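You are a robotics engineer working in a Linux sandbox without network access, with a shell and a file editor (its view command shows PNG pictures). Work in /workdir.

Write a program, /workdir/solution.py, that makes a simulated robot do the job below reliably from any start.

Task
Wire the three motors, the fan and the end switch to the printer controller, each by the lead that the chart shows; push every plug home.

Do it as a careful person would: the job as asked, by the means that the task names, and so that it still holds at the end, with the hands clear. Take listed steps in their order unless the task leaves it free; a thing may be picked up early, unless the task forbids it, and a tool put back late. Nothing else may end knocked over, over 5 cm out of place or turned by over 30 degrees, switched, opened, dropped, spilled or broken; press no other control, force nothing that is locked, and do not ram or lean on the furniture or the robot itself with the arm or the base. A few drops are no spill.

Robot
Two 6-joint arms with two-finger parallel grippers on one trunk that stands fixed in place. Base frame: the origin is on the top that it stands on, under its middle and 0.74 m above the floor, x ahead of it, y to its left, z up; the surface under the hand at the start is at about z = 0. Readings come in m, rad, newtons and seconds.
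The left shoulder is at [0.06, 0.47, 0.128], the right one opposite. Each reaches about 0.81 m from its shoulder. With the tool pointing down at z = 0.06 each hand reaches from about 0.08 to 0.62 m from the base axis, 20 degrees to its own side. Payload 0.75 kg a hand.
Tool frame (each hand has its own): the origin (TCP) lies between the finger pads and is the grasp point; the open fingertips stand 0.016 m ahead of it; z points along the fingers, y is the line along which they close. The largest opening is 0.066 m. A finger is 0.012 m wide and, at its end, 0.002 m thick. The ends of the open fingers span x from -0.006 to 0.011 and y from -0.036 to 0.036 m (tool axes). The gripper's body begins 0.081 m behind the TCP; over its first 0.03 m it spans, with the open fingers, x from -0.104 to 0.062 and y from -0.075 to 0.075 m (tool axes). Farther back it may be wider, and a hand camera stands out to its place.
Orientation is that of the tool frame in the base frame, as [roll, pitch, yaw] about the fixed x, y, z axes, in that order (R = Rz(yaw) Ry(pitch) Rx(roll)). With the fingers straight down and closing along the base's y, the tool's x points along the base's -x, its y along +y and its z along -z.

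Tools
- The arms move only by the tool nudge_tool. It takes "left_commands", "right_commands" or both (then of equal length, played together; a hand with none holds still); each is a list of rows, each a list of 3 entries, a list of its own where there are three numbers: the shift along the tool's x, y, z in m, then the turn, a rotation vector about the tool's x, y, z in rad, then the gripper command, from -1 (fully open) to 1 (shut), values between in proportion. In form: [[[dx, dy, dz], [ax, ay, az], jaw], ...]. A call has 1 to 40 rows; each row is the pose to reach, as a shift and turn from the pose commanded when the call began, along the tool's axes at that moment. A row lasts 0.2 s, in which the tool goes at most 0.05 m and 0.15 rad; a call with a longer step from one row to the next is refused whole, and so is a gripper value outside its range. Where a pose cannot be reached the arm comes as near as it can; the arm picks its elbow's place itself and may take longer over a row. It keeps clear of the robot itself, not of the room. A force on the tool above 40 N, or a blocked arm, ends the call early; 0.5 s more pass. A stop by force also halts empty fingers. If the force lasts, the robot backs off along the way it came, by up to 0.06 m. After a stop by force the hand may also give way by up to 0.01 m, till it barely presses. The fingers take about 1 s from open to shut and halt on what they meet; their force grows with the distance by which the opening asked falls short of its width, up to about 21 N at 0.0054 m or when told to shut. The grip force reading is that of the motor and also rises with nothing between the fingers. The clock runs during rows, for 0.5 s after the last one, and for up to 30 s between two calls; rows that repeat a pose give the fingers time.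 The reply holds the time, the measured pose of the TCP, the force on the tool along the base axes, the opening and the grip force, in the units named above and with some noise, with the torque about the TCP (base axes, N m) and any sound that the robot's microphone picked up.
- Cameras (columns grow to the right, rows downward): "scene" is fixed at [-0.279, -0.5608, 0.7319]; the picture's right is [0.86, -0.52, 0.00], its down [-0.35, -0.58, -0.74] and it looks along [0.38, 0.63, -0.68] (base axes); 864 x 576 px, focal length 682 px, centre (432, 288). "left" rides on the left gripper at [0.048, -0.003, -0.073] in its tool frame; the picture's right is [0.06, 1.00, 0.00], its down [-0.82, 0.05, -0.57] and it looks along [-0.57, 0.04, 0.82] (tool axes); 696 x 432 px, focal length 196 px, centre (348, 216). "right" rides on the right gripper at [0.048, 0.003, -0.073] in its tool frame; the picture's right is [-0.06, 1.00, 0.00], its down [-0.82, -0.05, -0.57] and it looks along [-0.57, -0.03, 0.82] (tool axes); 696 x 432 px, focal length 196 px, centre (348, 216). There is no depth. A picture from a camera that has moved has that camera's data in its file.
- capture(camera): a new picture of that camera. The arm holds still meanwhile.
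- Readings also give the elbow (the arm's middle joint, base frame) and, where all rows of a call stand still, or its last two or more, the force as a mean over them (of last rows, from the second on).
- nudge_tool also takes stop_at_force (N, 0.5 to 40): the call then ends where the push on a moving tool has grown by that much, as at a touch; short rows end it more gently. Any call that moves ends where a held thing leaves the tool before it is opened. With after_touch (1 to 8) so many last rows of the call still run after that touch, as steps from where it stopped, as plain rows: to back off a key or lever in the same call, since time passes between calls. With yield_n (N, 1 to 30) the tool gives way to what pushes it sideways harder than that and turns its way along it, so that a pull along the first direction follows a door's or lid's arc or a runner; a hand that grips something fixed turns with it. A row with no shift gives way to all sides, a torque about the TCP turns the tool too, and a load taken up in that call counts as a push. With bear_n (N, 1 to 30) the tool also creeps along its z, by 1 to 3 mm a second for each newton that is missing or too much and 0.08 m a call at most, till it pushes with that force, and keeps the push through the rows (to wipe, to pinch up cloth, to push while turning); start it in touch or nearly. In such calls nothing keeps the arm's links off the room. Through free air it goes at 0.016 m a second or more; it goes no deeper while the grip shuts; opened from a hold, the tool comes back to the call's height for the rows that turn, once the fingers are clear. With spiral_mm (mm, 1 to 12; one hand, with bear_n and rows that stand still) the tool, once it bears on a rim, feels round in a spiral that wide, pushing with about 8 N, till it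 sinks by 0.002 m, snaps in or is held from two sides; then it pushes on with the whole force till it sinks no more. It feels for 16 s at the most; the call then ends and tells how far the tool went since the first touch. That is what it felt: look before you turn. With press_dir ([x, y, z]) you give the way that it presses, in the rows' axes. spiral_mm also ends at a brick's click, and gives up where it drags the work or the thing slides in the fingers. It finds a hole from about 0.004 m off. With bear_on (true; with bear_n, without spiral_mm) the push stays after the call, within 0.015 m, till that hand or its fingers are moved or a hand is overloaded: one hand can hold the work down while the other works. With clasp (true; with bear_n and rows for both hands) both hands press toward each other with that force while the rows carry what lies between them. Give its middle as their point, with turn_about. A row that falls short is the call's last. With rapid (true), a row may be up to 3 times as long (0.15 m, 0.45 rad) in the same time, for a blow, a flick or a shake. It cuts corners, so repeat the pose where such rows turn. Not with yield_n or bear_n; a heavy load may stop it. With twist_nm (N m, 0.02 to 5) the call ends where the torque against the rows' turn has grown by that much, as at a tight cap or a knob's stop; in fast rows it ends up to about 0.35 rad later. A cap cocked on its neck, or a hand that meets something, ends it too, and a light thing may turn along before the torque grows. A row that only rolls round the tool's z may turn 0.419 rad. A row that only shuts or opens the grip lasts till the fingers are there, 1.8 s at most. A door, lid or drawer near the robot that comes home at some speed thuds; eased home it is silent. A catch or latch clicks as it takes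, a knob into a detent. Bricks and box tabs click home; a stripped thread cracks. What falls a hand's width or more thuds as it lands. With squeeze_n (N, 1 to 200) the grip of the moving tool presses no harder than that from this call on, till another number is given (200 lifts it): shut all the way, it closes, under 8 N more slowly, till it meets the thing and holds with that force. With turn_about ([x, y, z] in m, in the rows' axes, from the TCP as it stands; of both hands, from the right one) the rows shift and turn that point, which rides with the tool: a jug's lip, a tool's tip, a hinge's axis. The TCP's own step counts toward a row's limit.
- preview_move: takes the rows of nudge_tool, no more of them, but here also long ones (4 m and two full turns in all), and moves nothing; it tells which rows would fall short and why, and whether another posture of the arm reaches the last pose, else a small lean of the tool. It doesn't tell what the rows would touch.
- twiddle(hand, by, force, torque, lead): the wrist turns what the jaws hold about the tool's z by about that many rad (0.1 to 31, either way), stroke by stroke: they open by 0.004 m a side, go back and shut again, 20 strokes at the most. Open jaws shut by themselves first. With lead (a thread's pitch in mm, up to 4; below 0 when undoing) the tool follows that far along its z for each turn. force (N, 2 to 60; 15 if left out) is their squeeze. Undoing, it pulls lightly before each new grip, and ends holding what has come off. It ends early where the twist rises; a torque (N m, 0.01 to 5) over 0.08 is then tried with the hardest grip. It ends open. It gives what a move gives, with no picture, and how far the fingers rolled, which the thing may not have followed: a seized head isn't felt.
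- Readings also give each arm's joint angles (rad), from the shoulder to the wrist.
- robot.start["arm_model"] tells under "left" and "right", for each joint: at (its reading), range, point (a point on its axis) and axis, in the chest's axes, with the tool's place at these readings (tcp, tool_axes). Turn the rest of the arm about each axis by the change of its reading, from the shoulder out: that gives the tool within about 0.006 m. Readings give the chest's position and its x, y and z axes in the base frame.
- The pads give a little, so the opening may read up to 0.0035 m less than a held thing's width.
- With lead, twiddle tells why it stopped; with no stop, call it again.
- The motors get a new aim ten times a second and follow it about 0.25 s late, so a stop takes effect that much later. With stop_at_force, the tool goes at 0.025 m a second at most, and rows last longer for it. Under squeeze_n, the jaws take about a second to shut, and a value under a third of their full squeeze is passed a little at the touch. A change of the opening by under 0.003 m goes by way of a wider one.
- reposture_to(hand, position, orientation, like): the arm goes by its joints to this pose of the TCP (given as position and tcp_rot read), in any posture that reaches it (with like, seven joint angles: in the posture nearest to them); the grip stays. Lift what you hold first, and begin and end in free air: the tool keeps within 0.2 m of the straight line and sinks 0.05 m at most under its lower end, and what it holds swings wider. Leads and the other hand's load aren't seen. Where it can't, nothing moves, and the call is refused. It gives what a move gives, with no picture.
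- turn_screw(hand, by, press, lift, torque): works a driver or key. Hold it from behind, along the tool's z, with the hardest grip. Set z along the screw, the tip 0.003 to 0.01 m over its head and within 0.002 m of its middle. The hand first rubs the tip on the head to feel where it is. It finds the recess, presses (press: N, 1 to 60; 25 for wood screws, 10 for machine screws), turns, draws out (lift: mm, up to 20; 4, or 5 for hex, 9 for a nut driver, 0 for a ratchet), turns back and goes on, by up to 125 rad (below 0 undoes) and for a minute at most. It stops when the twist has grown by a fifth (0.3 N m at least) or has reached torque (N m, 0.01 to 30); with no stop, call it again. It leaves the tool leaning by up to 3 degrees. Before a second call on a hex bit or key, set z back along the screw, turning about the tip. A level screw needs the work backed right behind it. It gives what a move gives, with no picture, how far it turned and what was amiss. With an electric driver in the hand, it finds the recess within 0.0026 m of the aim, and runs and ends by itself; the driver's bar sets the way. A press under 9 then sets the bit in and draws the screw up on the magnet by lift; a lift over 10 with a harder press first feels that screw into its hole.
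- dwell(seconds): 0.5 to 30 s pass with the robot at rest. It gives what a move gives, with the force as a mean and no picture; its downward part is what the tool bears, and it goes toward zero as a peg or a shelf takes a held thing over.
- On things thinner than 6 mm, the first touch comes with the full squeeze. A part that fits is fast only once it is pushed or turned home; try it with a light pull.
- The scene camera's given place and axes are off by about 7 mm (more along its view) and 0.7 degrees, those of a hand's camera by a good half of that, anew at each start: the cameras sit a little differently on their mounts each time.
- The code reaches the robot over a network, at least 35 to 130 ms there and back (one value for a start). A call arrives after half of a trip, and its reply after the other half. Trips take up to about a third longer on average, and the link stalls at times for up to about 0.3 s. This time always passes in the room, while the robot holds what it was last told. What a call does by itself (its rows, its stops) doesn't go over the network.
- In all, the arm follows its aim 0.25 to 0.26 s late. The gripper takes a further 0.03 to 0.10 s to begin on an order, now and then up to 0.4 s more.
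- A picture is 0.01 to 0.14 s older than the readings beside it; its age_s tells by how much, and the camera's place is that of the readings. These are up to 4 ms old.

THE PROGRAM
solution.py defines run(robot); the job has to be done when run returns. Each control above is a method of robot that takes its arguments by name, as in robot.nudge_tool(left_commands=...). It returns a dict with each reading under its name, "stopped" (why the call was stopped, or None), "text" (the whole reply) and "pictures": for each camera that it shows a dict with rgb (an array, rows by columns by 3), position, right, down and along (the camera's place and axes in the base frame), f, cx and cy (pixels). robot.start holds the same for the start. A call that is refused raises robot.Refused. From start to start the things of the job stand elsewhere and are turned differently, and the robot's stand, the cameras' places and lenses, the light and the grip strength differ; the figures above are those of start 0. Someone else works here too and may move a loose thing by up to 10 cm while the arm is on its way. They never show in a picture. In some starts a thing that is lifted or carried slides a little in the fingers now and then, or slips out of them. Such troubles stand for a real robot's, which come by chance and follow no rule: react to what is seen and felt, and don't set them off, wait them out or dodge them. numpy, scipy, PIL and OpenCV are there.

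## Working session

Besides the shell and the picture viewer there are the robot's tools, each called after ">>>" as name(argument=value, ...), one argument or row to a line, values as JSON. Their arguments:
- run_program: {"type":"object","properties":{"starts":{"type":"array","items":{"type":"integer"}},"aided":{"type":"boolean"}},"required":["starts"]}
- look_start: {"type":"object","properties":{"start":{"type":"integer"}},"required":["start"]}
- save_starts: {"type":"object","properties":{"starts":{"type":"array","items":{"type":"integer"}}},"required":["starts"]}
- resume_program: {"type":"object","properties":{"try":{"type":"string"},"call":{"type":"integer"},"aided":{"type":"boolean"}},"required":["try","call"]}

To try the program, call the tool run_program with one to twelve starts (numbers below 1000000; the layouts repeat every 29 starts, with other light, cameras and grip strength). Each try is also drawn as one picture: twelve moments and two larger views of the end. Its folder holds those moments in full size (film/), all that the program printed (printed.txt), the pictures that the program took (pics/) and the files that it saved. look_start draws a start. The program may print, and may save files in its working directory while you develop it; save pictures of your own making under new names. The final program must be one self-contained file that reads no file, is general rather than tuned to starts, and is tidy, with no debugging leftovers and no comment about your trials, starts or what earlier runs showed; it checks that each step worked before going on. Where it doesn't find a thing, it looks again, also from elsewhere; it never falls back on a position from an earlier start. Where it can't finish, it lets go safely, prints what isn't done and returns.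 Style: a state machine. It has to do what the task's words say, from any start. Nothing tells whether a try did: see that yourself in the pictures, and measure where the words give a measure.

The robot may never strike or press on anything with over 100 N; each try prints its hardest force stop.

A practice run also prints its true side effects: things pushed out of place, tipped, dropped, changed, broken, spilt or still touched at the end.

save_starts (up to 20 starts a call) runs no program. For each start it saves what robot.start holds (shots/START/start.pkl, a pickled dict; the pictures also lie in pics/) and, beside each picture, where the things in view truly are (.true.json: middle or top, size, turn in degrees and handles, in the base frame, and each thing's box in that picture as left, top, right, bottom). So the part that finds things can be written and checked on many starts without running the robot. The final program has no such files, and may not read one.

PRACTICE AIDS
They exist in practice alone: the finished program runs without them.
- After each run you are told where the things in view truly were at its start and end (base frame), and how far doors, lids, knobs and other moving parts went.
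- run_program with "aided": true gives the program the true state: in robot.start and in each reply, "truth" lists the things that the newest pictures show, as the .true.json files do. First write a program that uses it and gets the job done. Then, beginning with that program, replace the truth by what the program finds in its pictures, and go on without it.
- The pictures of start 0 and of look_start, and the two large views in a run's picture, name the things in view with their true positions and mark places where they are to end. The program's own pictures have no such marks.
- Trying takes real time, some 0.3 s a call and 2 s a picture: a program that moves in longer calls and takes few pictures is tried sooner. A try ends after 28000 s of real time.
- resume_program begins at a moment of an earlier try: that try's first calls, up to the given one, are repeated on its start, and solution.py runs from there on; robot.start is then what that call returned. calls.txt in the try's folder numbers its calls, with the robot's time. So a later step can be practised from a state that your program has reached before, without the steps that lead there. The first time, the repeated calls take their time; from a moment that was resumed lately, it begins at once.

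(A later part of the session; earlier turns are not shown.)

```bash
cd /workdir && cat src/a_base.py src/c_arm.py
```

```text
import collections
import itertools
import re

import cv2
import numpy as np
from scipy.spatial.transform import Rotation

HANDS = ("left", "right")
SIDE = {"left": 1.0, "right": -1.0}
OTHER = {"left": "right", "right": "left"}
HUES = {"red": 3.0, "yellow": 50.0, "green": 120.0, "blue": 219.0, "purple": 270.0}
DEG = np.pi / 180
UP = np.array([0.0, 0.0, 1.0])
OPEN = 0.066
HAND_HULL = np.array([[x, y * side, z] for side in (-1, 0, 1) for x, y, z in (
    (-0.007, 0.016, 0.016), (0.007, 0.016, 0.016), (-0.02, 0.04, -0.04), (0.025, 0.04, -0.04),
    (-0.104, 0.075, -0.081), (0.062, 0.075, -0.081), (0.07, 0.025, -0.06))])

# A plug's frame lies in the middle of its coloured body: x toward the nose, z across the flat sides.
BODY = np.array([0.012, 0.008, 0.006])
FILLET = 0.0013
NOSE = 0.008
BOOT = 0.009

# A socket's frame lies in the middle of its mouth: x inward, z up.
SOCKET_Z = 0.030
COLLAR = np.array([0.0032, 0.011, 0.0079])
MOUTH_HEIGHT = 0.0061
MOUTH_WIDTH = {"X": 0.0135, "Y": 0.0135, "Z": 0.0135, "STOP": 0.011, "FAN": 0.0085}

# The row of sockets from left to right: name, the port that it belongs to, and its place along the row.
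SOCKETS = [("X motor", "X", 0.27), ("Y motor", "Y", 0.175), ("X port", "X", 0.08), ("Z port", "Z", 0.04),
           ("Y port", "Y", 0.0), ("STOP port", "STOP", -0.04), ("FAN port", "FAN", -0.08),
           ("Z motor", "Z", -0.175), ("fan", "FAN", -0.265), ("end switch", "STOP", -0.35)]
ROW = np.array([place for _, _, place in SOCKETS])
CHART_ROWS = ("X", "Y", "Z", "FAN", "STOP")
CHART_LEAN = 0.6


# ---------------------------------------------------------------- geometry

def turn(vector):
    """Rotation matrix of a rotation vector."""
    return cv2.Rodrigues(np.asarray(vector, float))[0]


def angle_of(matrix):
    """Rotation vector of a rotation matrix."""
    return Rotation.from_matrix(matrix).as_rotvec()


def yawed(angle):
    return turn([0.0, 0.0, angle])


def attitude(yaw, tilt):
    """Tool axes with the fingers pointing down, leaning forward by tilt, and facing yaw."""
    return yawed(yaw) @ turn([0.0, -tilt, 0.0]) @ np.diag([-1.0, 1.0, -1.0])


def wrap(angle):
    return (angle + np.pi) % (2 * np.pi) - np.pi


class Pose:
    """A position p and axes R (columns)."""

    def __init__(self, p, R):
        self.p, self.R = np.array(p, float), np.array(R, float)

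    def __matmul__(self, other):
        return Pose(self.p + self.R @ other.p, self.R @ other.R)

    def __call__(self, points):
        return np.asarray(points) @ self.R.T + self.p

    def inverse(self):
        return Pose(-self.R.T @ self.p, self.R.T)

    def moved(self, step):
        """Shifted by step[:3] and turned by step[3:6], both in the outer axes."""
        return Pose(self.p + step[:3], turn(step[3:6]) @ self.R if len(step) > 3 else self.R)

    def nudged(self, step):
        """Shifted by step[:3] and turned by step[3:6], both in its own axes."""
        return self @ Pose(step[:3], turn(step[3:6]) if len(step) > 3 else np.eye(3))

    def to(self, other):
        """The step in the outer axes that leads to the other pose."""
        return np.r_[other.p - self.p, angle_of(other.R @ self.R.T)]

    @property
    def yaw(self):
        return np.arctan2(self.R[1, 0], self.R[0, 0])


def jacobian(function, x, step=1e-5):
    value = function(x)
    return value, np.stack([(function(x + d) - value) / step for d in np.eye(len(x)) * step], -1)


def box_corners(half):
    return np.array(list(itertools.product((-1, 1), repeat=3))) * half


def box_outline(middle, half, eye, fillet=0.0):
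    """The edges that bound a rounded box's silhouette, each as (start, end, point inside, sign)."""
    edges, half = [], half - fillet
    for k in range(3):
        i, j = (k + 1) % 3, (k + 2) % 3
        for a, b in itertools.product((-1, 1), repeat=2):
            if (a * (eye[i] - middle[i]) > half[i] + fillet) != (b * (eye[j] - middle[j]) > half[j] + fillet):
                corner, outward = np.zeros(3), np.zeros(3)
                corner[i], corner[j] = a * half[i], b * half[j]
                sight = middle + corner - eye
                outward[i], outward[j] = sight[j], -sight[i]
                outward *= np.sign(a * outward[i] + b * outward[j]) / np.linalg.norm(outward)
                corner += middle + fillet * outward
                along = np.eye(3)[k] * half[k]
                edges.append((corner - along, corner + along, middle, 1.0))
    return edges


# ---------------------------------------------------------------- arms

LANE = (0.19, 0.24)
FULL_SQUEEZE, LIGHT_SQUEEZE = 200, 8


class Setback(Exception):
    """A step didn't work."""


class Arm:
    """One arm, moved in true coordinates: it makes up for the joints' zero errors and friction."""

    JOINTS = [0, 1, 3, 4, 5, 6]
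    STIFFNESS = np.array([62.0, 300.0, 280.0, 100.0, 250.0, 10.0])

    def __init__(self, robot, hand):
        self.robot, self.hand = robot, hand
        start, model = robot.start, robot.start["arm_model"][hand]
        chest = Pose(start["chest position"], Rotation.from_matrix(np.array(start["chest axes"]).T).as_matrix())
        self.zero = np.array(model["at"])[self.JOINTS]
        self.limits = np.array(model["range"])[self.JOINTS]
        self.pivots = chest(np.array(model["point"])[self.JOINTS])
        axes = np.array(model["axis"])[self.JOINTS] @ chest.R.T
        self.axes = axes / np.linalg.norm(axes, axis=1, keepdims=True)
        self.tool = chest @ Pose(model["tcp"], Rotation.from_matrix(np.array(model["tool_axes"]).T).as_matrix())
        self.mount = self.tool.inverse() @ camera_pose(start["pictures"][hand])
        self.errors, self.posture = np.zeros(12), list(start[hand + "_joint angles"])
        self.opening, self.heard = OPEN, collections.Counter()
        self.read(start)
        self.aim = self.joints.copy()
        self.heading = np.zeros(6)
        # For each joint: by how much its aim is off, and by how much it trails that aim.
        self.lag = np.stack([np.zeros(6), [0.003, 0.012, 0.006, 0.003, 0.004, 0.005]], 1)
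        self.lag_doubt = np.tile(np.diag([0.004, 0.003]) ** 2, (6, 1, 1))

    def read(self, reply):
        self.reply = reply
        self.heard.update(re.findall(r"\w+", " ".join(re.findall(r"heard:(.*)", reply.get("text", "")))))
        self.width = reply[self.hand + "_width"]
        self.force = np.array(reply[self.hand + "_ft_force"])
        read = Pose(reply[self.hand + "_position"],
                    Rotation.from_euler("xyz", reply[self.hand + "_tcp_rot"]).as_matrix())
        self.joints = self.solve(read, np.array(reply[self.hand + "_joint angles"])[self.JOINTS])[0]

    def forward(self, joints):
        """The tool's pose and its Jacobian."""
        R, shift, pivots, axes = np.eye(3), np.zeros(3), [], []
        for pivot, axis, angle in zip(self.pivots, self.axes, joints - self.zero):
            pivots.append(R @ pivot + shift)
            axes.append(R @ axis)
            R = R @ turn(axis * angle)
            shift = pivots[-1] - R @ pivot
        pose = Pose(shift, R) @ self.tool
        return pose, np.vstack([np.cross(axes, pose.p - np.array(pivots)).T, np.array(axes).T])

    def solve(self, goal, joints):
        """The joint angles near these that give the pose, and whether they do."""
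        for _ in range(25):
            pose, slope = self.forward(joints)
            miss = pose.to(goal)
            if np.abs(miss).max() < 2e-6:
                return joints, True
            step = np.linalg.solve(slope.T @ slope + 1e-6 * np.eye(6), slope.T @ miss)
            joints = joints + step * min(1.0, 0.35 / np.abs(step).max())
        return joints, False

    def joints_for(self, pose, near, margin=0.02):
        """The joint readings at which the tool truly has this pose, or None."""
        joints, solved = self.solve(pose, near + self.errors[:6])
        joints = joints - self.errors[:6]
        inside = np.all((joints > self.limits[:, 0] + margin) & (joints < self.limits[:, 1] - margin))
        return joints if solved and inside else None

    @property
    def pose(self):
        return self.forward(self.joints + self.errors[:6])[0]

    def camera(self, joints, errors):
        """The camera's true pose, and how it changes with each of the errors."""
        tool, slope = self.forward(joints + errors[:6])
        camera = tool.nudged(errors[6:]) @ self.mount
        slope = np.hstack([slope, np.kron(np.eye(2), tool.R)])
        slope[:3] += np.cross(slope[3:].T, camera.p - tool.p).T
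        return camera, slope

    def look(self):
        picture = self.robot.capture(camera=self.hand)["pictures"][self.hand]
        joints = self.solve(camera_pose(picture) @ self.mount.inverse(), self.joints)[0]
        view = View(picture, self.camera(joints, self.errors)[0])
        view.joints, view.tool = joints, self.forward(joints + self.errors[:6])[0]
        return view

    def rows(self, poses):
        """The tool's rows that lead from the first of these poses through the others."""
        rows, last = [], np.zeros(3)
        for pose in poses[1:]:
            step = poses[0].inverse() @ pose
            short = angle_of(step.R)
            long = short * (1 - 2 * np.pi / max(np.linalg.norm(short), 0.1))
            last = min(short, long, key=lambda vector: np.linalg.norm(vector - last))
            rows.append([step.p.tolist(), last.tolist(), 1.0 - 2.0 * self.opening / OPEN])
        return rows

    def send(self, aims, **options):
        """Plays these joint aims, one to a row. Returns whether all were played."""
        poses = [self.forward(self.aim)[0]]
        for aim in aims:
            step = poses[-1].to(self.forward(aim)[0])
            parts = int(max(np.linalg.norm(step[:3]) / 0.048, np.linalg.norm(step[3:]) / 0.14)) + 1
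            poses += [poses[-1].moved(step * (k + 1) / parts) for k in range(parts)]
        for first in range(0, len(poses) - 1, 22):
            rows = self.rows(poses[first:first + 23])
            self.read(self.robot.nudge_tool(**{self.hand + "_commands": rows}, **options))
            if self.reply["stopped"] or "out of reach" in self.reply["text"]:
                self.aim, self.heading = self.joints.copy(), np.zeros(6)
                self.lag[:, 0], self.lag_doubt[:, 0, 0] = 0.0, 0.004 ** 2
                return False
        self.aim = aims[-1]
        return True

    def route(self, goals, pace):
        """The joint angles along straight lines through these poses, a row apart."""
        pose, path = self.pose, [self.joints]
        for goal in goals:
            step = pose.to(goal)
            parts = int(max(np.linalg.norm(step[:3]) / pace, np.linalg.norm(step[3:]) / 0.11)) + 1
            for k in range(parts):
                joints = self.joints_for(pose.moved(step * (k + 1) / parts), path[-1], 0.0)
                if joints is None or np.abs(joints - path[-1]).max() > 0.7:
                    raise Setback(f"the {self.hand} hand can't get to {np.round(goal.p, 3)}")
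                path.append(joints)
            pose = goal
        return path

    def bearing(self, point):
        """The direction from the shoulder to a point."""
        return np.arctan2(*(point - self.pivots[0])[1::-1])

    def facing(self, pose):
        """The tool's yaw, counted the way that the wrist can turn."""
        bearing = self.bearing(pose.p)
        return bearing + wrap(np.arctan2(-pose.R[0, 1], pose.R[1, 1]) - bearing)

    def reaches(self, pose, spare=0.025):
        """Whether the hand can take this pose with some room left in the joints."""
        bearing = self.bearing(pose.p)
        side = SIDE[self.hand]
        near = np.array([-side * bearing, 0.3, 1.2, 0.0, 1.6, side * (self.facing(pose) - bearing)])
        joints = self.joints_for(pose, near, 0.1)
        return joints is not None and self.joints_for(pose.moved(spare * yawed(bearing)[:, 0]), joints) is not None

    def way(self, goal, height):
        """The poses that lead to a goal at this height or above, whichever way the wrist can turn."""
        start, end = (Pose([*pose.p[:2], max(pose.p[2], height)], pose.R) for pose in (self.pose, goal))
        first, last = self.facing(start), self.facing(end)
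        lean = yawed(-first) @ start.R
        change = angle_of(yawed(-last) @ end.R @ lean.T)
        length, poses = np.linalg.norm(end.p - start.p), []
        for part in np.linspace(0, 1, int(max(abs(last - first) / 0.6, length / 0.05)) + 2):
            point = start.p + part * (end.p - start.p)
            if length > 0.15:
                point[0] += (np.clip(point[0], *LANE) - point[0]) * min(1.0, min(part, 1 - part) * length / 0.08)
            poses.append(Pose(point, yawed(first + part * (last - first)) @ turn(part * change) @ lean))
        return poses + [goal]

    def can_pass(self, *goals):
        """Whether the arm gets through these poses without meeting the robot itself."""
        try:
            path = self.route(goals, 0.04)
        except Setback:
            return False
        rows = self.rows([self.forward(joints)[0] for joints in [self.aim] + path[:0:-1][::len(path) // 30 + 1][::-1]])
        return "short" not in self.robot.preview_move(**{self.hand + "_commands": rows})["text"]

    def give(self, push, point):
        """How far the joints' aims must lead for the tool to push with this force at a point."""
        pose, slope = self.forward(self.joints + self.errors[:6])
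        return slope.T @ np.r_[push, np.cross(point - pose.p, push)] / self.STIFFNESS

    def move(self, *goals, pace=0.03, opening=None, hold=1, free=True, lead=None, **options):
        """Moves through these poses, leading each joint by its friction. Returns whether it got through."""
        if opening is not None:
            self.opening = opening
        path, aims, before = self.route(goals, pace), [], self.joints
        for last, joints in zip(path, path[1:]):
            self.heading = (self.heading + (joints - last) / 0.0008).clip(-1, 1)
            aims.append(joints + self.lag[:, 0] + self.heading * self.lag[:, 1])
        if lead is not None:
            aims += [aims[-1] + step for step in lead]
        if not self.send(aims + aims[-1:] * hold, **options):
            return False
        if free:
            self.learn_lag(np.abs(self.joints - before))
        return True

    def learn_lag(self, travel):
        for k in range(6):
            doubt = self.lag_doubt[k]
            doubt += np.diag([0.0008 + 0.006 * min(travel.max(), 0.6), 0.0003]) ** 2
            if abs(self.heading[k]) == 1:
                row = np.array([1.0, self.heading[k]])
                gain = doubt @ row / (row @ doubt @ row + 0.0013 ** 2)
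                self.lag[k] += gain * np.clip(self.aim[k] - self.joints[k] - row @ self.lag[k], -0.012, 0.012)
                doubt -= np.outer(gain, row @ doubt)
        self.lag[:, 1] = self.lag[:, 1].clip(0.0005, 0.025)

    def rise(self, height):
        """Lifts the hand to this height, drawing it toward the shoulder if it must."""
        pose = self.pose
        for inward in (0.0, 0.03, 0.06):
            goal = pose.moved(max(height - pose.p[2], 0.0) * UP - inward * yawed(self.bearing(pose.p))[:, 0])
            if self.can_pass(goal):
                return self.move(goal)
        return False

    def unwind(self, pose):
        """Goes to a pose by the joints, in the posture that the arm had at the start."""
        angles = Rotation.from_matrix(pose.R).as_euler("xyz")
        self.read(self.robot.reposture_to(hand=self.hand, position=pose.p.tolist(), orientation=angles.tolist(),
                                          like=self.posture))
        self.aim = self.joints.copy() if self.reply["stopped"] else self.solve(pose, self.joints)[0]
        self.heading[:] = 0.0

    def grip(self, opening, rows=3, squeeze=FULL_SQUEEZE):
        self.opening = opening
        return self.send([self.aim] * rows, squeeze_n=squeeze)


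# ---------------------------------------------------------------- calibration

class Survey:
    """Finds the row of sockets and both arms' errors together, from all sightings of sockets."""

    ARM_SPREAD = [0.02, 0.01, 0.01, 0.045, 0.03, 0.045] + [0.006] * 3 + [0.006] * 3

    def __init__(self, arms):
        self.arms, self.sightings = arms, []
        self.spread = np.array(self.ARM_SPREAD * 2 + [0.03, 0.2, 0.06])
        self.guess, self.state = np.zeros(27), np.zeros(27)
        self.covariance = np.diag(self.spread ** 2)

    @property
    def row(self):
        return Pose([*self.state[24:26], SOCKET_Z], yawed(self.state[26]))

    def socket(self, index):
        return self.row.nudged([0.0, ROW[index], 0.0])

    @property
    def mouths(self):
        return self.row(ROW[:, None] * [0.0, 1.0, 0.0])

    def camera(self, hand, joints):
        """The camera's pose, and how it moves against the row with each unknown."""
        first = 12 * HANDS.index(hand)
        camera, own = self.arms[hand].camera(joints, self.state[first:first + 12])
        slope = np.zeros((6, 27))
        slope[:, first:first + 12] = own
        slope[:2, 24:26] = -np.eye(2)
        slope[:, 26] = -np.r_[np.cross(UP, camera.p - self.row.p), UP]
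        return camera, slope

    def doubt(self, hand, joints):
        slope = self.camera(hand, joints)[1]
        return slope @ self.covariance @ slope.T

    def sight(self, hand, view, at_least=1):
        """Takes in the empty sockets that a picture shows. Returns {socket: its width}."""
        mouths = find_mouths(view)
        if len(mouths) < at_least:
            return {}
        if not self.sightings:
            places = view.at_height(mouths[:, :2], SOCKET_Z)
            near = np.linalg.norm(places - view.pose.p, axis=1) < 0.45
            if near.sum() < at_least:
                return {}
            self.guess[24:26] = self.state[24:26] = np.median(places[near, :2], 0)
        prior = self.doubt(hand, view.joints) + np.diag([0.0006] * 3 + [0.004] * 3) ** 2
        pairs, view.pose = match_mouths(view, mouths, self.mouths, prior)
        found = {}
        for index, mouth in pairs.items():
            start = self.socket(index)
            start.p = view.pose.p + view.rays(mouths[mouth, :2]) * view.f / view.scale(start.p)
            fit, width = max(((fit_socket(view, start, width), width) for width in set(MOUTH_WIDTH.values())),
                             key=lambda trial: trial[0].share)
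            if fit.share > 0.6:
                found[index] = (view.project(fit.pose.p), width)
        if len(found) >= at_least:
            self.add(hand, view, {index: pixel for index, (pixel, _) in found.items()})
        else:
            found = {}
        view.pose = self.camera(hand, view.joints)[0]
        return {index: width for index, (_, width) in found.items()}

    def add(self, hand, view, pixels):
        self.sightings.append((hand, view.joints, list(pixels), np.array(list(pixels.values()))))
        for tolerance in (8.0, 2.0, 0.6, 0.6) if len(self.sightings) < 14 else (0.6, 0.6):
            normal = np.diag(self.spread ** -2)
            gradient = normal @ (self.state - self.guess)
            for hand, joints, indices, seen in self.sightings:
                camera, slope = self.camera(hand, joints)
                points = self.mouths[indices]
                miss, change = jacobian(lambda x: (view.project(points, camera.moved(x)) - seen).ravel(), np.zeros(6))
                change = change @ slope
                weight = 1 / (1 + (miss / tolerance) ** 2) / 0.25 ** 2
                normal += change.T * weight @ change
                gradient += change.T * weight @ miss
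            self.covariance = np.linalg.inv(normal)
            self.state -= self.covariance @ gradient
        for k, hand in enumerate(HANDS):
            self.arms[hand].errors = self.state[12 * k:12 * k + 12].copy()
```

```bash
cd /workdir && ls runs/ && ls runs/022_start29 | head -20; cat dev.py; cat fs.sh nt.sh tr.py pv.py; cat lg.py | head -60
```

```text
002_start0
003_start0
004_start1
004_start2
004_start6
005_start0
005_start1
005_start6
005_start9
006_start0
006_start1
006_start9
007_start1
008_start1
009_start0
009_start1
009_start6
009_start9
010_start0
010_start1
010_start2
011_start0
012_start1
012_start2
012_start3
012_start4
012_start6
012_start7
012_start8
012_start9
013_start1
013_start2
013_start3
013_start4
014_start0
015_start12
015_start19
015_start2
015_start4
015_start6
015_start7
015_start8
015_start9
016_start6
017_start6
018_start0
018_start1
018_start10
018_start11
018_start19
018_start3
018_start5
018_start6
019_start10
019_start13
019_start14
019_start15
019_start16
019_start17
019_start18
019_start2
020_start33
020_start36
020_start37
020_start38
020_start41
020_start45
020_start46
020_start47
021_start47
022_start29
022_start30
022_start32
022_start33
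022_start35
022_start36
022_start37
022_start38
022_start41
022_start45
022_start46
022_start48
calls.txt
film
film.png
log.pkl
notes.txt
pics
printed.txt
solution.py


# ---- practice harness
import pickle as _pk, time as _tm, traceback as _tb, builtins as _bi
_LOG = []; _TXT = open('notes.txt', 'w'); _ROB = []
def print(*a):
    _bi.print('[%d %.0fs]' % (len(_LOG), _ROB[0].t if _ROB else 0), *a, file=_TXT, flush=True)
np.set_printoptions(linewidth=200, suppress=True, precision=3, legacy='1.25')
Plug.__repr__ = lambda p: '<%s %.3f %.3f z%.1f yaw%.0f s%.2f%s%s>' % (p.colour, *p.pose.p[:2], p.pose.p[2] * 1e3, p.pose.yaw / DEG, p.score, ' COV' * int(p.covered), ' R%.0f' % (p.roll / DEG) * int(abs(p.roll) > 0.12))
class _Rec:
    def __init__(s, r):
        s._r = r; s.start = r.start; s.Refused = r.Refused; s.t = 0; s._put('start', {}, r.start); _ROB.append(s)
    def _put(s, name, kw, rep):
        rep = dict(rep); s.t = rep.get('time_s', s.t); s.truth = rep.get('truth') or getattr(s, 'truth', None)
        rep['pictures'] = {c: dict(p, rgb=cv2.imencode('.jpg', p['rgb'], [cv2.IMWRITE_JPEG_QUALITY, 96, cv2.IMWRITE_JPEG_SAMPLING_FACTOR, cv2.IMWRITE_JPEG_SAMPLING_FACTOR_444])[1].tobytes()) for c, p in rep.get('pictures', {}).items()}
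        extra = [l for l in rep.get('text', '').split('\n') if not l.startswith(('left', 'right', 'chest', 'time_s', 'taken','stops so far'))]+[l for l in rep.get('text','').split('\n') if 'out of reach' in l]
        st = [getattr(a, 'errors').copy() for a in _ARMS]
        _LOG.append((name, kw, rep, st))
        if extra and name != 'preview_move': print('   <<', name, extra)
    def __getattr__(s, name):
        def call(**kw):
            rep = getattr(s._r, name)(**kw); s._put(name, kw, rep); return rep
        return call
_ARMS = []
_init = Arm.__init__
def _init2(self, *a):
    _init(self, *a); _ARMS.append(self)
Arm.__init__ = _init2
_run = run
def run(robot):
    t = _tm.process_time()
    try:
        _run(_Rec(robot))
    except Exception:
        print(_tb.format_exc()); _bi.print('CRASH')
    print('cpu', _tm.process_time() - t)
    _pk.dump(_LOG, open('log.pkl', 'wb'))
    _bi.print(open('notes.txt').read().split('\n')[-3][-200:])
# fs.sh run from to : very compact flow
sh /workdir/fl.sh $1 $2 $3 ${4:-150} | grep -v "\] tip\|seated fit\|== inspect"
# nt.sh run from to [width]
awk -v a=$2 -v b=$3 '{n=substr($1,2)+0} n>=a && n<=b' /workdir/runs/$1/notes.txt | sed 's/ [0-9]*s\]/]/; s/  */ /g; s/\(\.[0-9][0-9][0-9]\)[0-9]*/\1/g' | cut -c1-${4:-120}
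# tr.py run colour from to : truth of plugs over time
import sys
from lg import *
L=load(sys.argv[1]); last=None
for i in range(int(sys.argv[3]),min(len(L),int(sys.argv[4]))):
    T=L[i][2].get('truth')
    if T:
        t=[(x['centre'],x['yaw']+90,x['tilt'],x['foot_top_z']) for x in T if x['name']==sys.argv[2]+' plug']
        if t!=last: print(i,L[i][0],t)
        last=t
# usage: pv.py run:i run:j ... : montage of the last captures before these log indices (c suffix: centre crop)
import sys
from lib import *
from lg import *
import mont
ims=[];cache={}
for a in sys.argv[1:]:
    if ':' in a: d,a=a.split(':')
    if d not in cache: L=load(d); cache={d:(L,arms_of(L,Arm))}
    L,arms=cache[d]
    i=max(k for k,l in enumerate(L) if l[0]=='capture' and k<int(a.rstrip('c'))); im=show(view_of(L,i,arms))[::-1,::-1]
    im=cv2.resize(im[172:,208:488],(336,312),interpolation=cv2.INTER_CUBIC) if a[-1]=='c' else cv2.resize(im[120:,12:684],(672,312))
    cv2.putText(im,f'{d[4:]} {i} {L[i][1]["camera"][0]}',(5,15),0,.5,(0,255,255),1); ims.append(im)
rows=[[]]
for im in ims:
    if sum(i.shape[1] for i in rows[-1])+im.shape[1]>1344: rows.append([])
    rows[-1].append(im)
mont.mont([np.hstack(r) for r in rows],1,'v/a.png')
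import pickle,cv2,numpy as np
def load(d):
    L=pickle.load(open(f'/workdir/runs/{d}/log.pkl','rb'))
    if 'left' not in L[0][2]['pictures']:
        L[0]=load('015_'+d.split('_')[1])[0]
    return L
def pic(L,i,cam=None):
    P=L[i][2]['pictures']; cam=cam or list(P)[0]
    p=dict(P[cam]); p['rgb']=cv2.imdecode(np.frombuffer(p['rgb'],np.uint8),1); return p
class _R: pass
def arms_of(L,Arm):
    r=_R(); r.start=dict(L[0][2]); r.start['pictures']={c:pic(L,0,c) for c in ('left','right')}
    return {h:Arm(r,h) for h in ('left','right')}
def view_of(L,i,arms):
    h=L[i][1]['camera']; a=arms[h]; a.errors=L[i][3][('left','right').index(h)].copy()
    for j in range(i,-1,-1):
        if h+'_position' in L[j][2]: a.read(L[j][2]); break
    a.robot.capture=lambda camera:{'pictures':{camera:pic(L,i,camera)}}
    return a.look()
def show(v,S=1): return cv2.resize((v.rgb[...,::-1]*200).clip(0,255).astype(np.uint8),None,fx=S,fy=S,interpolation=cv2.INTER_CUBIC)
def wire(im,v,pose,half,S=1,col=(0,255,0),mid=(0,0,0)):
    import itertools
    C=np.array(list(itertools.product((-1,1),repeat=3)))*half+mid; P=(v.project(pose(C))*S*16-8).astype(int)
    for a in range(8):
        for b in (1,2,4):
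            if not a&b: cv2.line(im,tuple(map(int,P[a])),tuple(map(int,P[a|b])),col,1,cv2.LINE_AA,4)
```

```bash
cd /workdir && python tr.py 022_start29 red 0 1053 | awk 'NR%1==0' | cut -c1-220 | tail -60; tail -5 runs/022_start29/printed.txt
```

```text
639 nudge_tool [([0.275, 0.265, 0.03], 197.0, 90, [0.024, 0.036]), ([0.283, 0.052, 0.01], -20.0, 80, [-0.001, 0.022])]
640 nudge_tool [([0.275, 0.265, 0.03], 198.0, 90, [0.024, 0.036]), ([0.284, 0.057, 0.009], 0.0, 87, [0.0, 0.018])]
641 nudge_tool [([0.275, 0.265, 0.03], 198.0, 90, [0.024, 0.036]), ([0.282, 0.06, 0.01], -1.0, 84, [-0.001, 0.02])]
642 nudge_tool [([0.275, 0.265, 0.03], 198.0, 90, [0.024, 0.036]), ([0.281, 0.062, 0.009], -13.0, 85, [-0.001, 0.019])]
643 nudge_tool [([0.275, 0.265, 0.03], 197.0, 90, [0.024, 0.036]), ([0.278, 0.071, 0.01], 47.0, 90, [0.0, 0.019])]
645 nudge_tool [([0.275, 0.265, 0.03], 197.0, 90, [0.024, 0.036]), ([0.277, 0.077, 0.01], 40.0, 90, [0.0, 0.02])]
659 nudge_tool [([0.275, 0.265, 0.03], 197.0, 90, [0.024, 0.036]), ([0.277, 0.077, 0.01], 39.0, 90, [0.0, 0.02])]
662 nudge_tool [([0.275, 0.265, 0.03], 197.0, 90, [0.024, 0.036]), ([0.265, 0.066, 0.013], 25.0, 71, [-0.003, 0.028])]
664 nudge_tool [([0.275, 0.265, 0.03], 198.0, 90, [0.024, 0.036]), ([0.279, -0.008, 0.015], 5.0, 63, [-0.004, 0.033])]
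666 nudge_tool [([0.275, 0.265, 0.03], 197.0, 90, [0.024, 0.036]), ([0.275, -0.008, 0.011], 25.0, 80, [-0.001, 0.024])]
667 nudge_tool [([0.275, 0.265, 0.03], 197.0, 90, [0.024, 0.036]), ([0.276, -0.008, 0.011], 34.0, 78, [-0.002, 0.024])]
669 nudge_tool [([0.275, 0.265, 0.03], 197.0, 90, [0.024, 0.036]), ([0.276, -0.008, 0.011], 35.0, 77, [-0.002, 0.024])]
670 nudge_tool [([0.275, 0.265, 0.03], 197.0, 90, [0.024, 0.036]), ([0.276, -0.008, 0.011], 34.0, 76, [-0.002, 0.024])]
671 nudge_tool [([0.275, 0.265, 0.03], 197.0, 90, [0.024, 0.036]), ([0.277, -0.007, 0.011], 35.0, 75, [-0.002, 0.025])]
672 nudge_tool [([0.275, 0.265, 0.03], 197.0, 90, [0.024, 0.036]), ([0.275, -0.013, 0.009], 33.0, 76, [-0.002, 0.02])]
673 nudge_tool [([0.275, 0.265, 0.03], 197.0, 90, [0.024, 0.036]), ([0.275, -0.014, 0.009], 33.0, 76, [-0.002, 0.02])]
674 nudge_tool [([0.275, 0.265, 0.03], 197.0, 90, [0.024, 0.036]), ([0.275, -0.014, 0.009], 34.0, 75, [-0.002, 0.02])]
675 nudge_tool [([0.275, 0.265, 0.03], 197.0, 90, [0.024, 0.036]), ([0.275, -0.014, 0.009], 34.0, 74, [-0.002, 0.021])]
676 nudge_tool [([0.275, 0.265, 0.03], 197.0, 90, [0.024, 0.036]), ([0.276, -0.014, 0.009], 34.0, 74, [-0.002, 0.021])]
678 nudge_tool [([0.275, 0.265, 0.03], 197.0, 90, [0.024, 0.036]), ([0.276, -0.014, 0.009], 35.0, 74, [-0.002, 0.021])]
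679 nudge_tool [([0.275, 0.265, 0.03], 197.0, 90, [0.024, 0.036]), ([0.276, -0.014, 0.01], 36.0, 73, [-0.002, 0.022])]
776 nudge_tool [([0.275, 0.265, 0.03], 197.0, 90, [0.024, 0.036]), ([0.276, -0.013, 0.01], 36.0, 71, [-0.003, 0.022])]
777 nudge_tool [([0.275, 0.265, 0.03], 197.0, 90, [0.024, 0.036]), ([0.276, -0.011, 0.009], 39.0, 77, [-0.002, 0.02])]
778 nudge_tool [([0.275, 0.265, 0.03], 197.0, 90, [0.024, 0.036]), ([0.276, -0.015, 0.009], 37.0, 77, [-0.002, 0.019])]
779 nudge_tool [([0.275, 0.265, 0.03], 197.0, 90, [0.024, 0.036]), ([0.275, -0.02, 0.009], 29.0, 77, [-0.002, 0.02])]
782 nudge_tool [([0.275, 0.265, 0.03], 196.0, 90, [0.024, 0.036]), ([0.274, -0.027, 0.009], 17.0, 76, [-0.002, 0.019])]
910 nudge_tool [([0.275, 0.265, 0.03], 196.0, 90, [0.024, 0.036]), ([0.274, -0.027, 0.009], 17.0, 76, [-0.002, 0.02])]
944 nudge_tool [([0.275, 0.266, 0.03], 196.0, 90, [0.024, 0.036]), ([0.274, -0.027, 0.009], 17.0, 76, [-0.002, 0.02])]
969 nudge_tool [([0.275, 0.266, 0.03], 196.0, 90, [0.024, 0.036]), ([0.275, -0.036, 0.011], 7.0, 73, [-0.002, 0.024])]
971 nudge_tool [([0.274, 0.266, 0.03], 196.0, 90, [0.024, 0.036]), ([0.225, -0.056, 0.027], -33.0, 56, [0.007, 0.046])]
972 preview_move [([0.274, 0.266, 0.03], 196.0, 90, [0.024, 0.036]), ([0.225, -0.056, 0.027], -33.0, 56, [0.008, 0.046])]
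974 nudge_tool [([0.275, 0.266, 0.03], 196.0, 90, [0.024, 0.036]), ([0.167, 0.016, 0.038], -7.0, 64, [0.02, 0.055])]
975 nudge_tool [([0.275, 0.266, 0.03], 196.0, 90, [0.024, 0.036]), ([0.169, 0.011, 0.011], -26.0, 77, [-0.002, 0.024])]
976 nudge_tool [([0.275, 0.266, 0.03], 196.0, 90, [0.024, 0.036]), ([0.17, 0.01, 0.011], -26.0, 80, [-0.001, 0.023])]
977 nudge_tool [([0.275, 0.265, 0.03], 196.0, 90, [0.024, 0.036]), ([0.17, 0.01, 0.011], -26.0, 80, [-0.001, 0.023])]
978 nudge_tool [([0.275, 0.265, 0.03], 196.0, 90, [0.024, 0.036]), ([0.169, 0.015, 0.01], -13.0, 87, [0.0, 0.021])]
980 nudge_tool [([0.275, 0.265, 0.03], 196.0, 90, [0.024, 0.036]), ([0.181, 0.011, 0.01], -8.0, 71, [-0.003, 0.022])]
988 nudge_tool [([0.275, 0.265, 0.03], 196.0, 90, [0.024, 0.036]), ([0.182, 0.01, 0.01], -7.0, 69, [-0.003, 0.023])]
990 nudge_tool [([0.275, 0.265, 0.03], 196.0, 90, [0.024, 0.036]), ([0.187, 0.01, 0.01], -8.0, 69, [-0.003, 0.023])]
991 nudge_tool [([0.275, 0.265, 0.03], 196.0, 90, [0.024, 0.036]), ([0.187, 0.01, 0.011], -8.0, 71, [-0.002, 0.023])]
992 capture [([0.275, 0.265, 0.03], 196.0, 90, [0.024, 0.036]), ([0.187, 0.011, 0.011], -8.0, 71, [-0.002, 0.023])]
994 nudge_tool [([0.275, 0.265, 0.03], 196.0, 90, [0.024, 0.036]), ([0.176, 0.011, 0.058], -8.0, 71, [0.045, 0.07])]
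995 preview_move [([0.275, 0.265, 0.03], 196.0, 90, [0.024, 0.036]), ([0.176, 0.011, 0.058], -8.0, 71, [0.045, 0.071])]
996 nudge_tool [([0.274, 0.266, 0.03], 196.0, 90, [0.024, 0.036]), ([0.228, 0.08, 0.055], 0.0, 90, [0.049, 0.061])]
998 nudge_tool [([0.274, 0.266, 0.03], 196.0, 90, [0.024, 0.036]), ([0.243, 0.079, 0.028], 0.0, 90, [0.022, 0.034])]
999 nudge_tool [([0.274, 0.266, 0.03], 196.0, 90, [0.024, 0.036]), ([0.252, 0.077, 0.031], 0.0, 90, [0.025, 0.037])]
1001 nudge_tool [([0.274, 0.266, 0.03], 196.0, 90, [0.024, 0.036]), ([0.26, 0.08, 0.028], 0.0, 90, [0.022, 0.034])]
1002 nudge_tool [([0.274, 0.266, 0.03], 195.0, 90, [0.024, 0.036]), ([0.263, 0.079, 0.029], 0.0, 91, [0.022, 0.035])]
1003 nudge_tool [([0.274, 0.266, 0.03], 195.0, 90, [0.024, 0.036]), ([0.266, 0.079, 0.029], 0.0, 91, [0.023, 0.035])]
1004 nudge_tool [([0.274, 0.266, 0.03], 195.0, 90, [0.024, 0.036]), ([0.26, 0.081, 0.029], 0.0, 91, [0.023, 0.036])]
1005 nudge_tool [([0.274, 0.266, 0.03], 195.0, 90, [0.024, 0.036]), ([0.264, 0.08, 0.029], 0.0, 90, [0.023, 0.035])]
1006 nudge_tool [([0.274, 0.266, 0.03], 195.0, 90, [0.024, 0.036]), ([0.266, 0.08, 0.029], 0.0, 90, [0.023, 0.035])]
1007 nudge_tool [([0.274, 0.266, 0.03], 195.0, 90, [0.024, 0.036]), ([0.269, 0.079, 0.03], 0.0, 91, [0.023, 0.036])]
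1008 nudge_tool [([0.274, 0.266, 0.03], 195.0, 90, [0.024, 0.036]), ([0.27, 0.079, 0.03], 0.0, 91, [0.023, 0.036])]
1009 nudge_tool [([0.274, 0.266, 0.03], 195.0, 90, [0.024, 0.036]), ([0.271, 0.079, 0.03], 0.0, 91, [0.023, 0.036])]
1010 nudge_tool [([0.274, 0.266, 0.03], 195.0, 90, [0.024, 0.036]), ([0.272, 0.08, 0.03], 1.0, 91, [0.023, 0.036])]
1011 nudge_tool [([0.274, 0.266, 0.03], 195.0, 90, [0.024, 0.036]), ([0.277, 0.08, 0.03], 0.0, 91, [0.023, 0.036])]
1012 nudge_tool [([0.274, 0.266, 0.03], 195.0, 90, [0.024, 0.036]), ([0.277, 0.08, 0.03], 1.0, 91, [0.023, 0.036])]
1013 nudge_tool [([0.274, 0.266, 0.03], 195.0, 90, [0.024, 0.036]), ([0.277, 0.08, 0.03], 0.0, 91, [0.023, 0.036])]
1014 nudge_tool [([0.274, 0.266, 0.03], 195.0, 90, [0.024, 0.036]), ([0.276, 0.08, 0.03], 0.0, 90, [0.024, 0.036])]
[1053 1268s] All five leads are plugged in.
```

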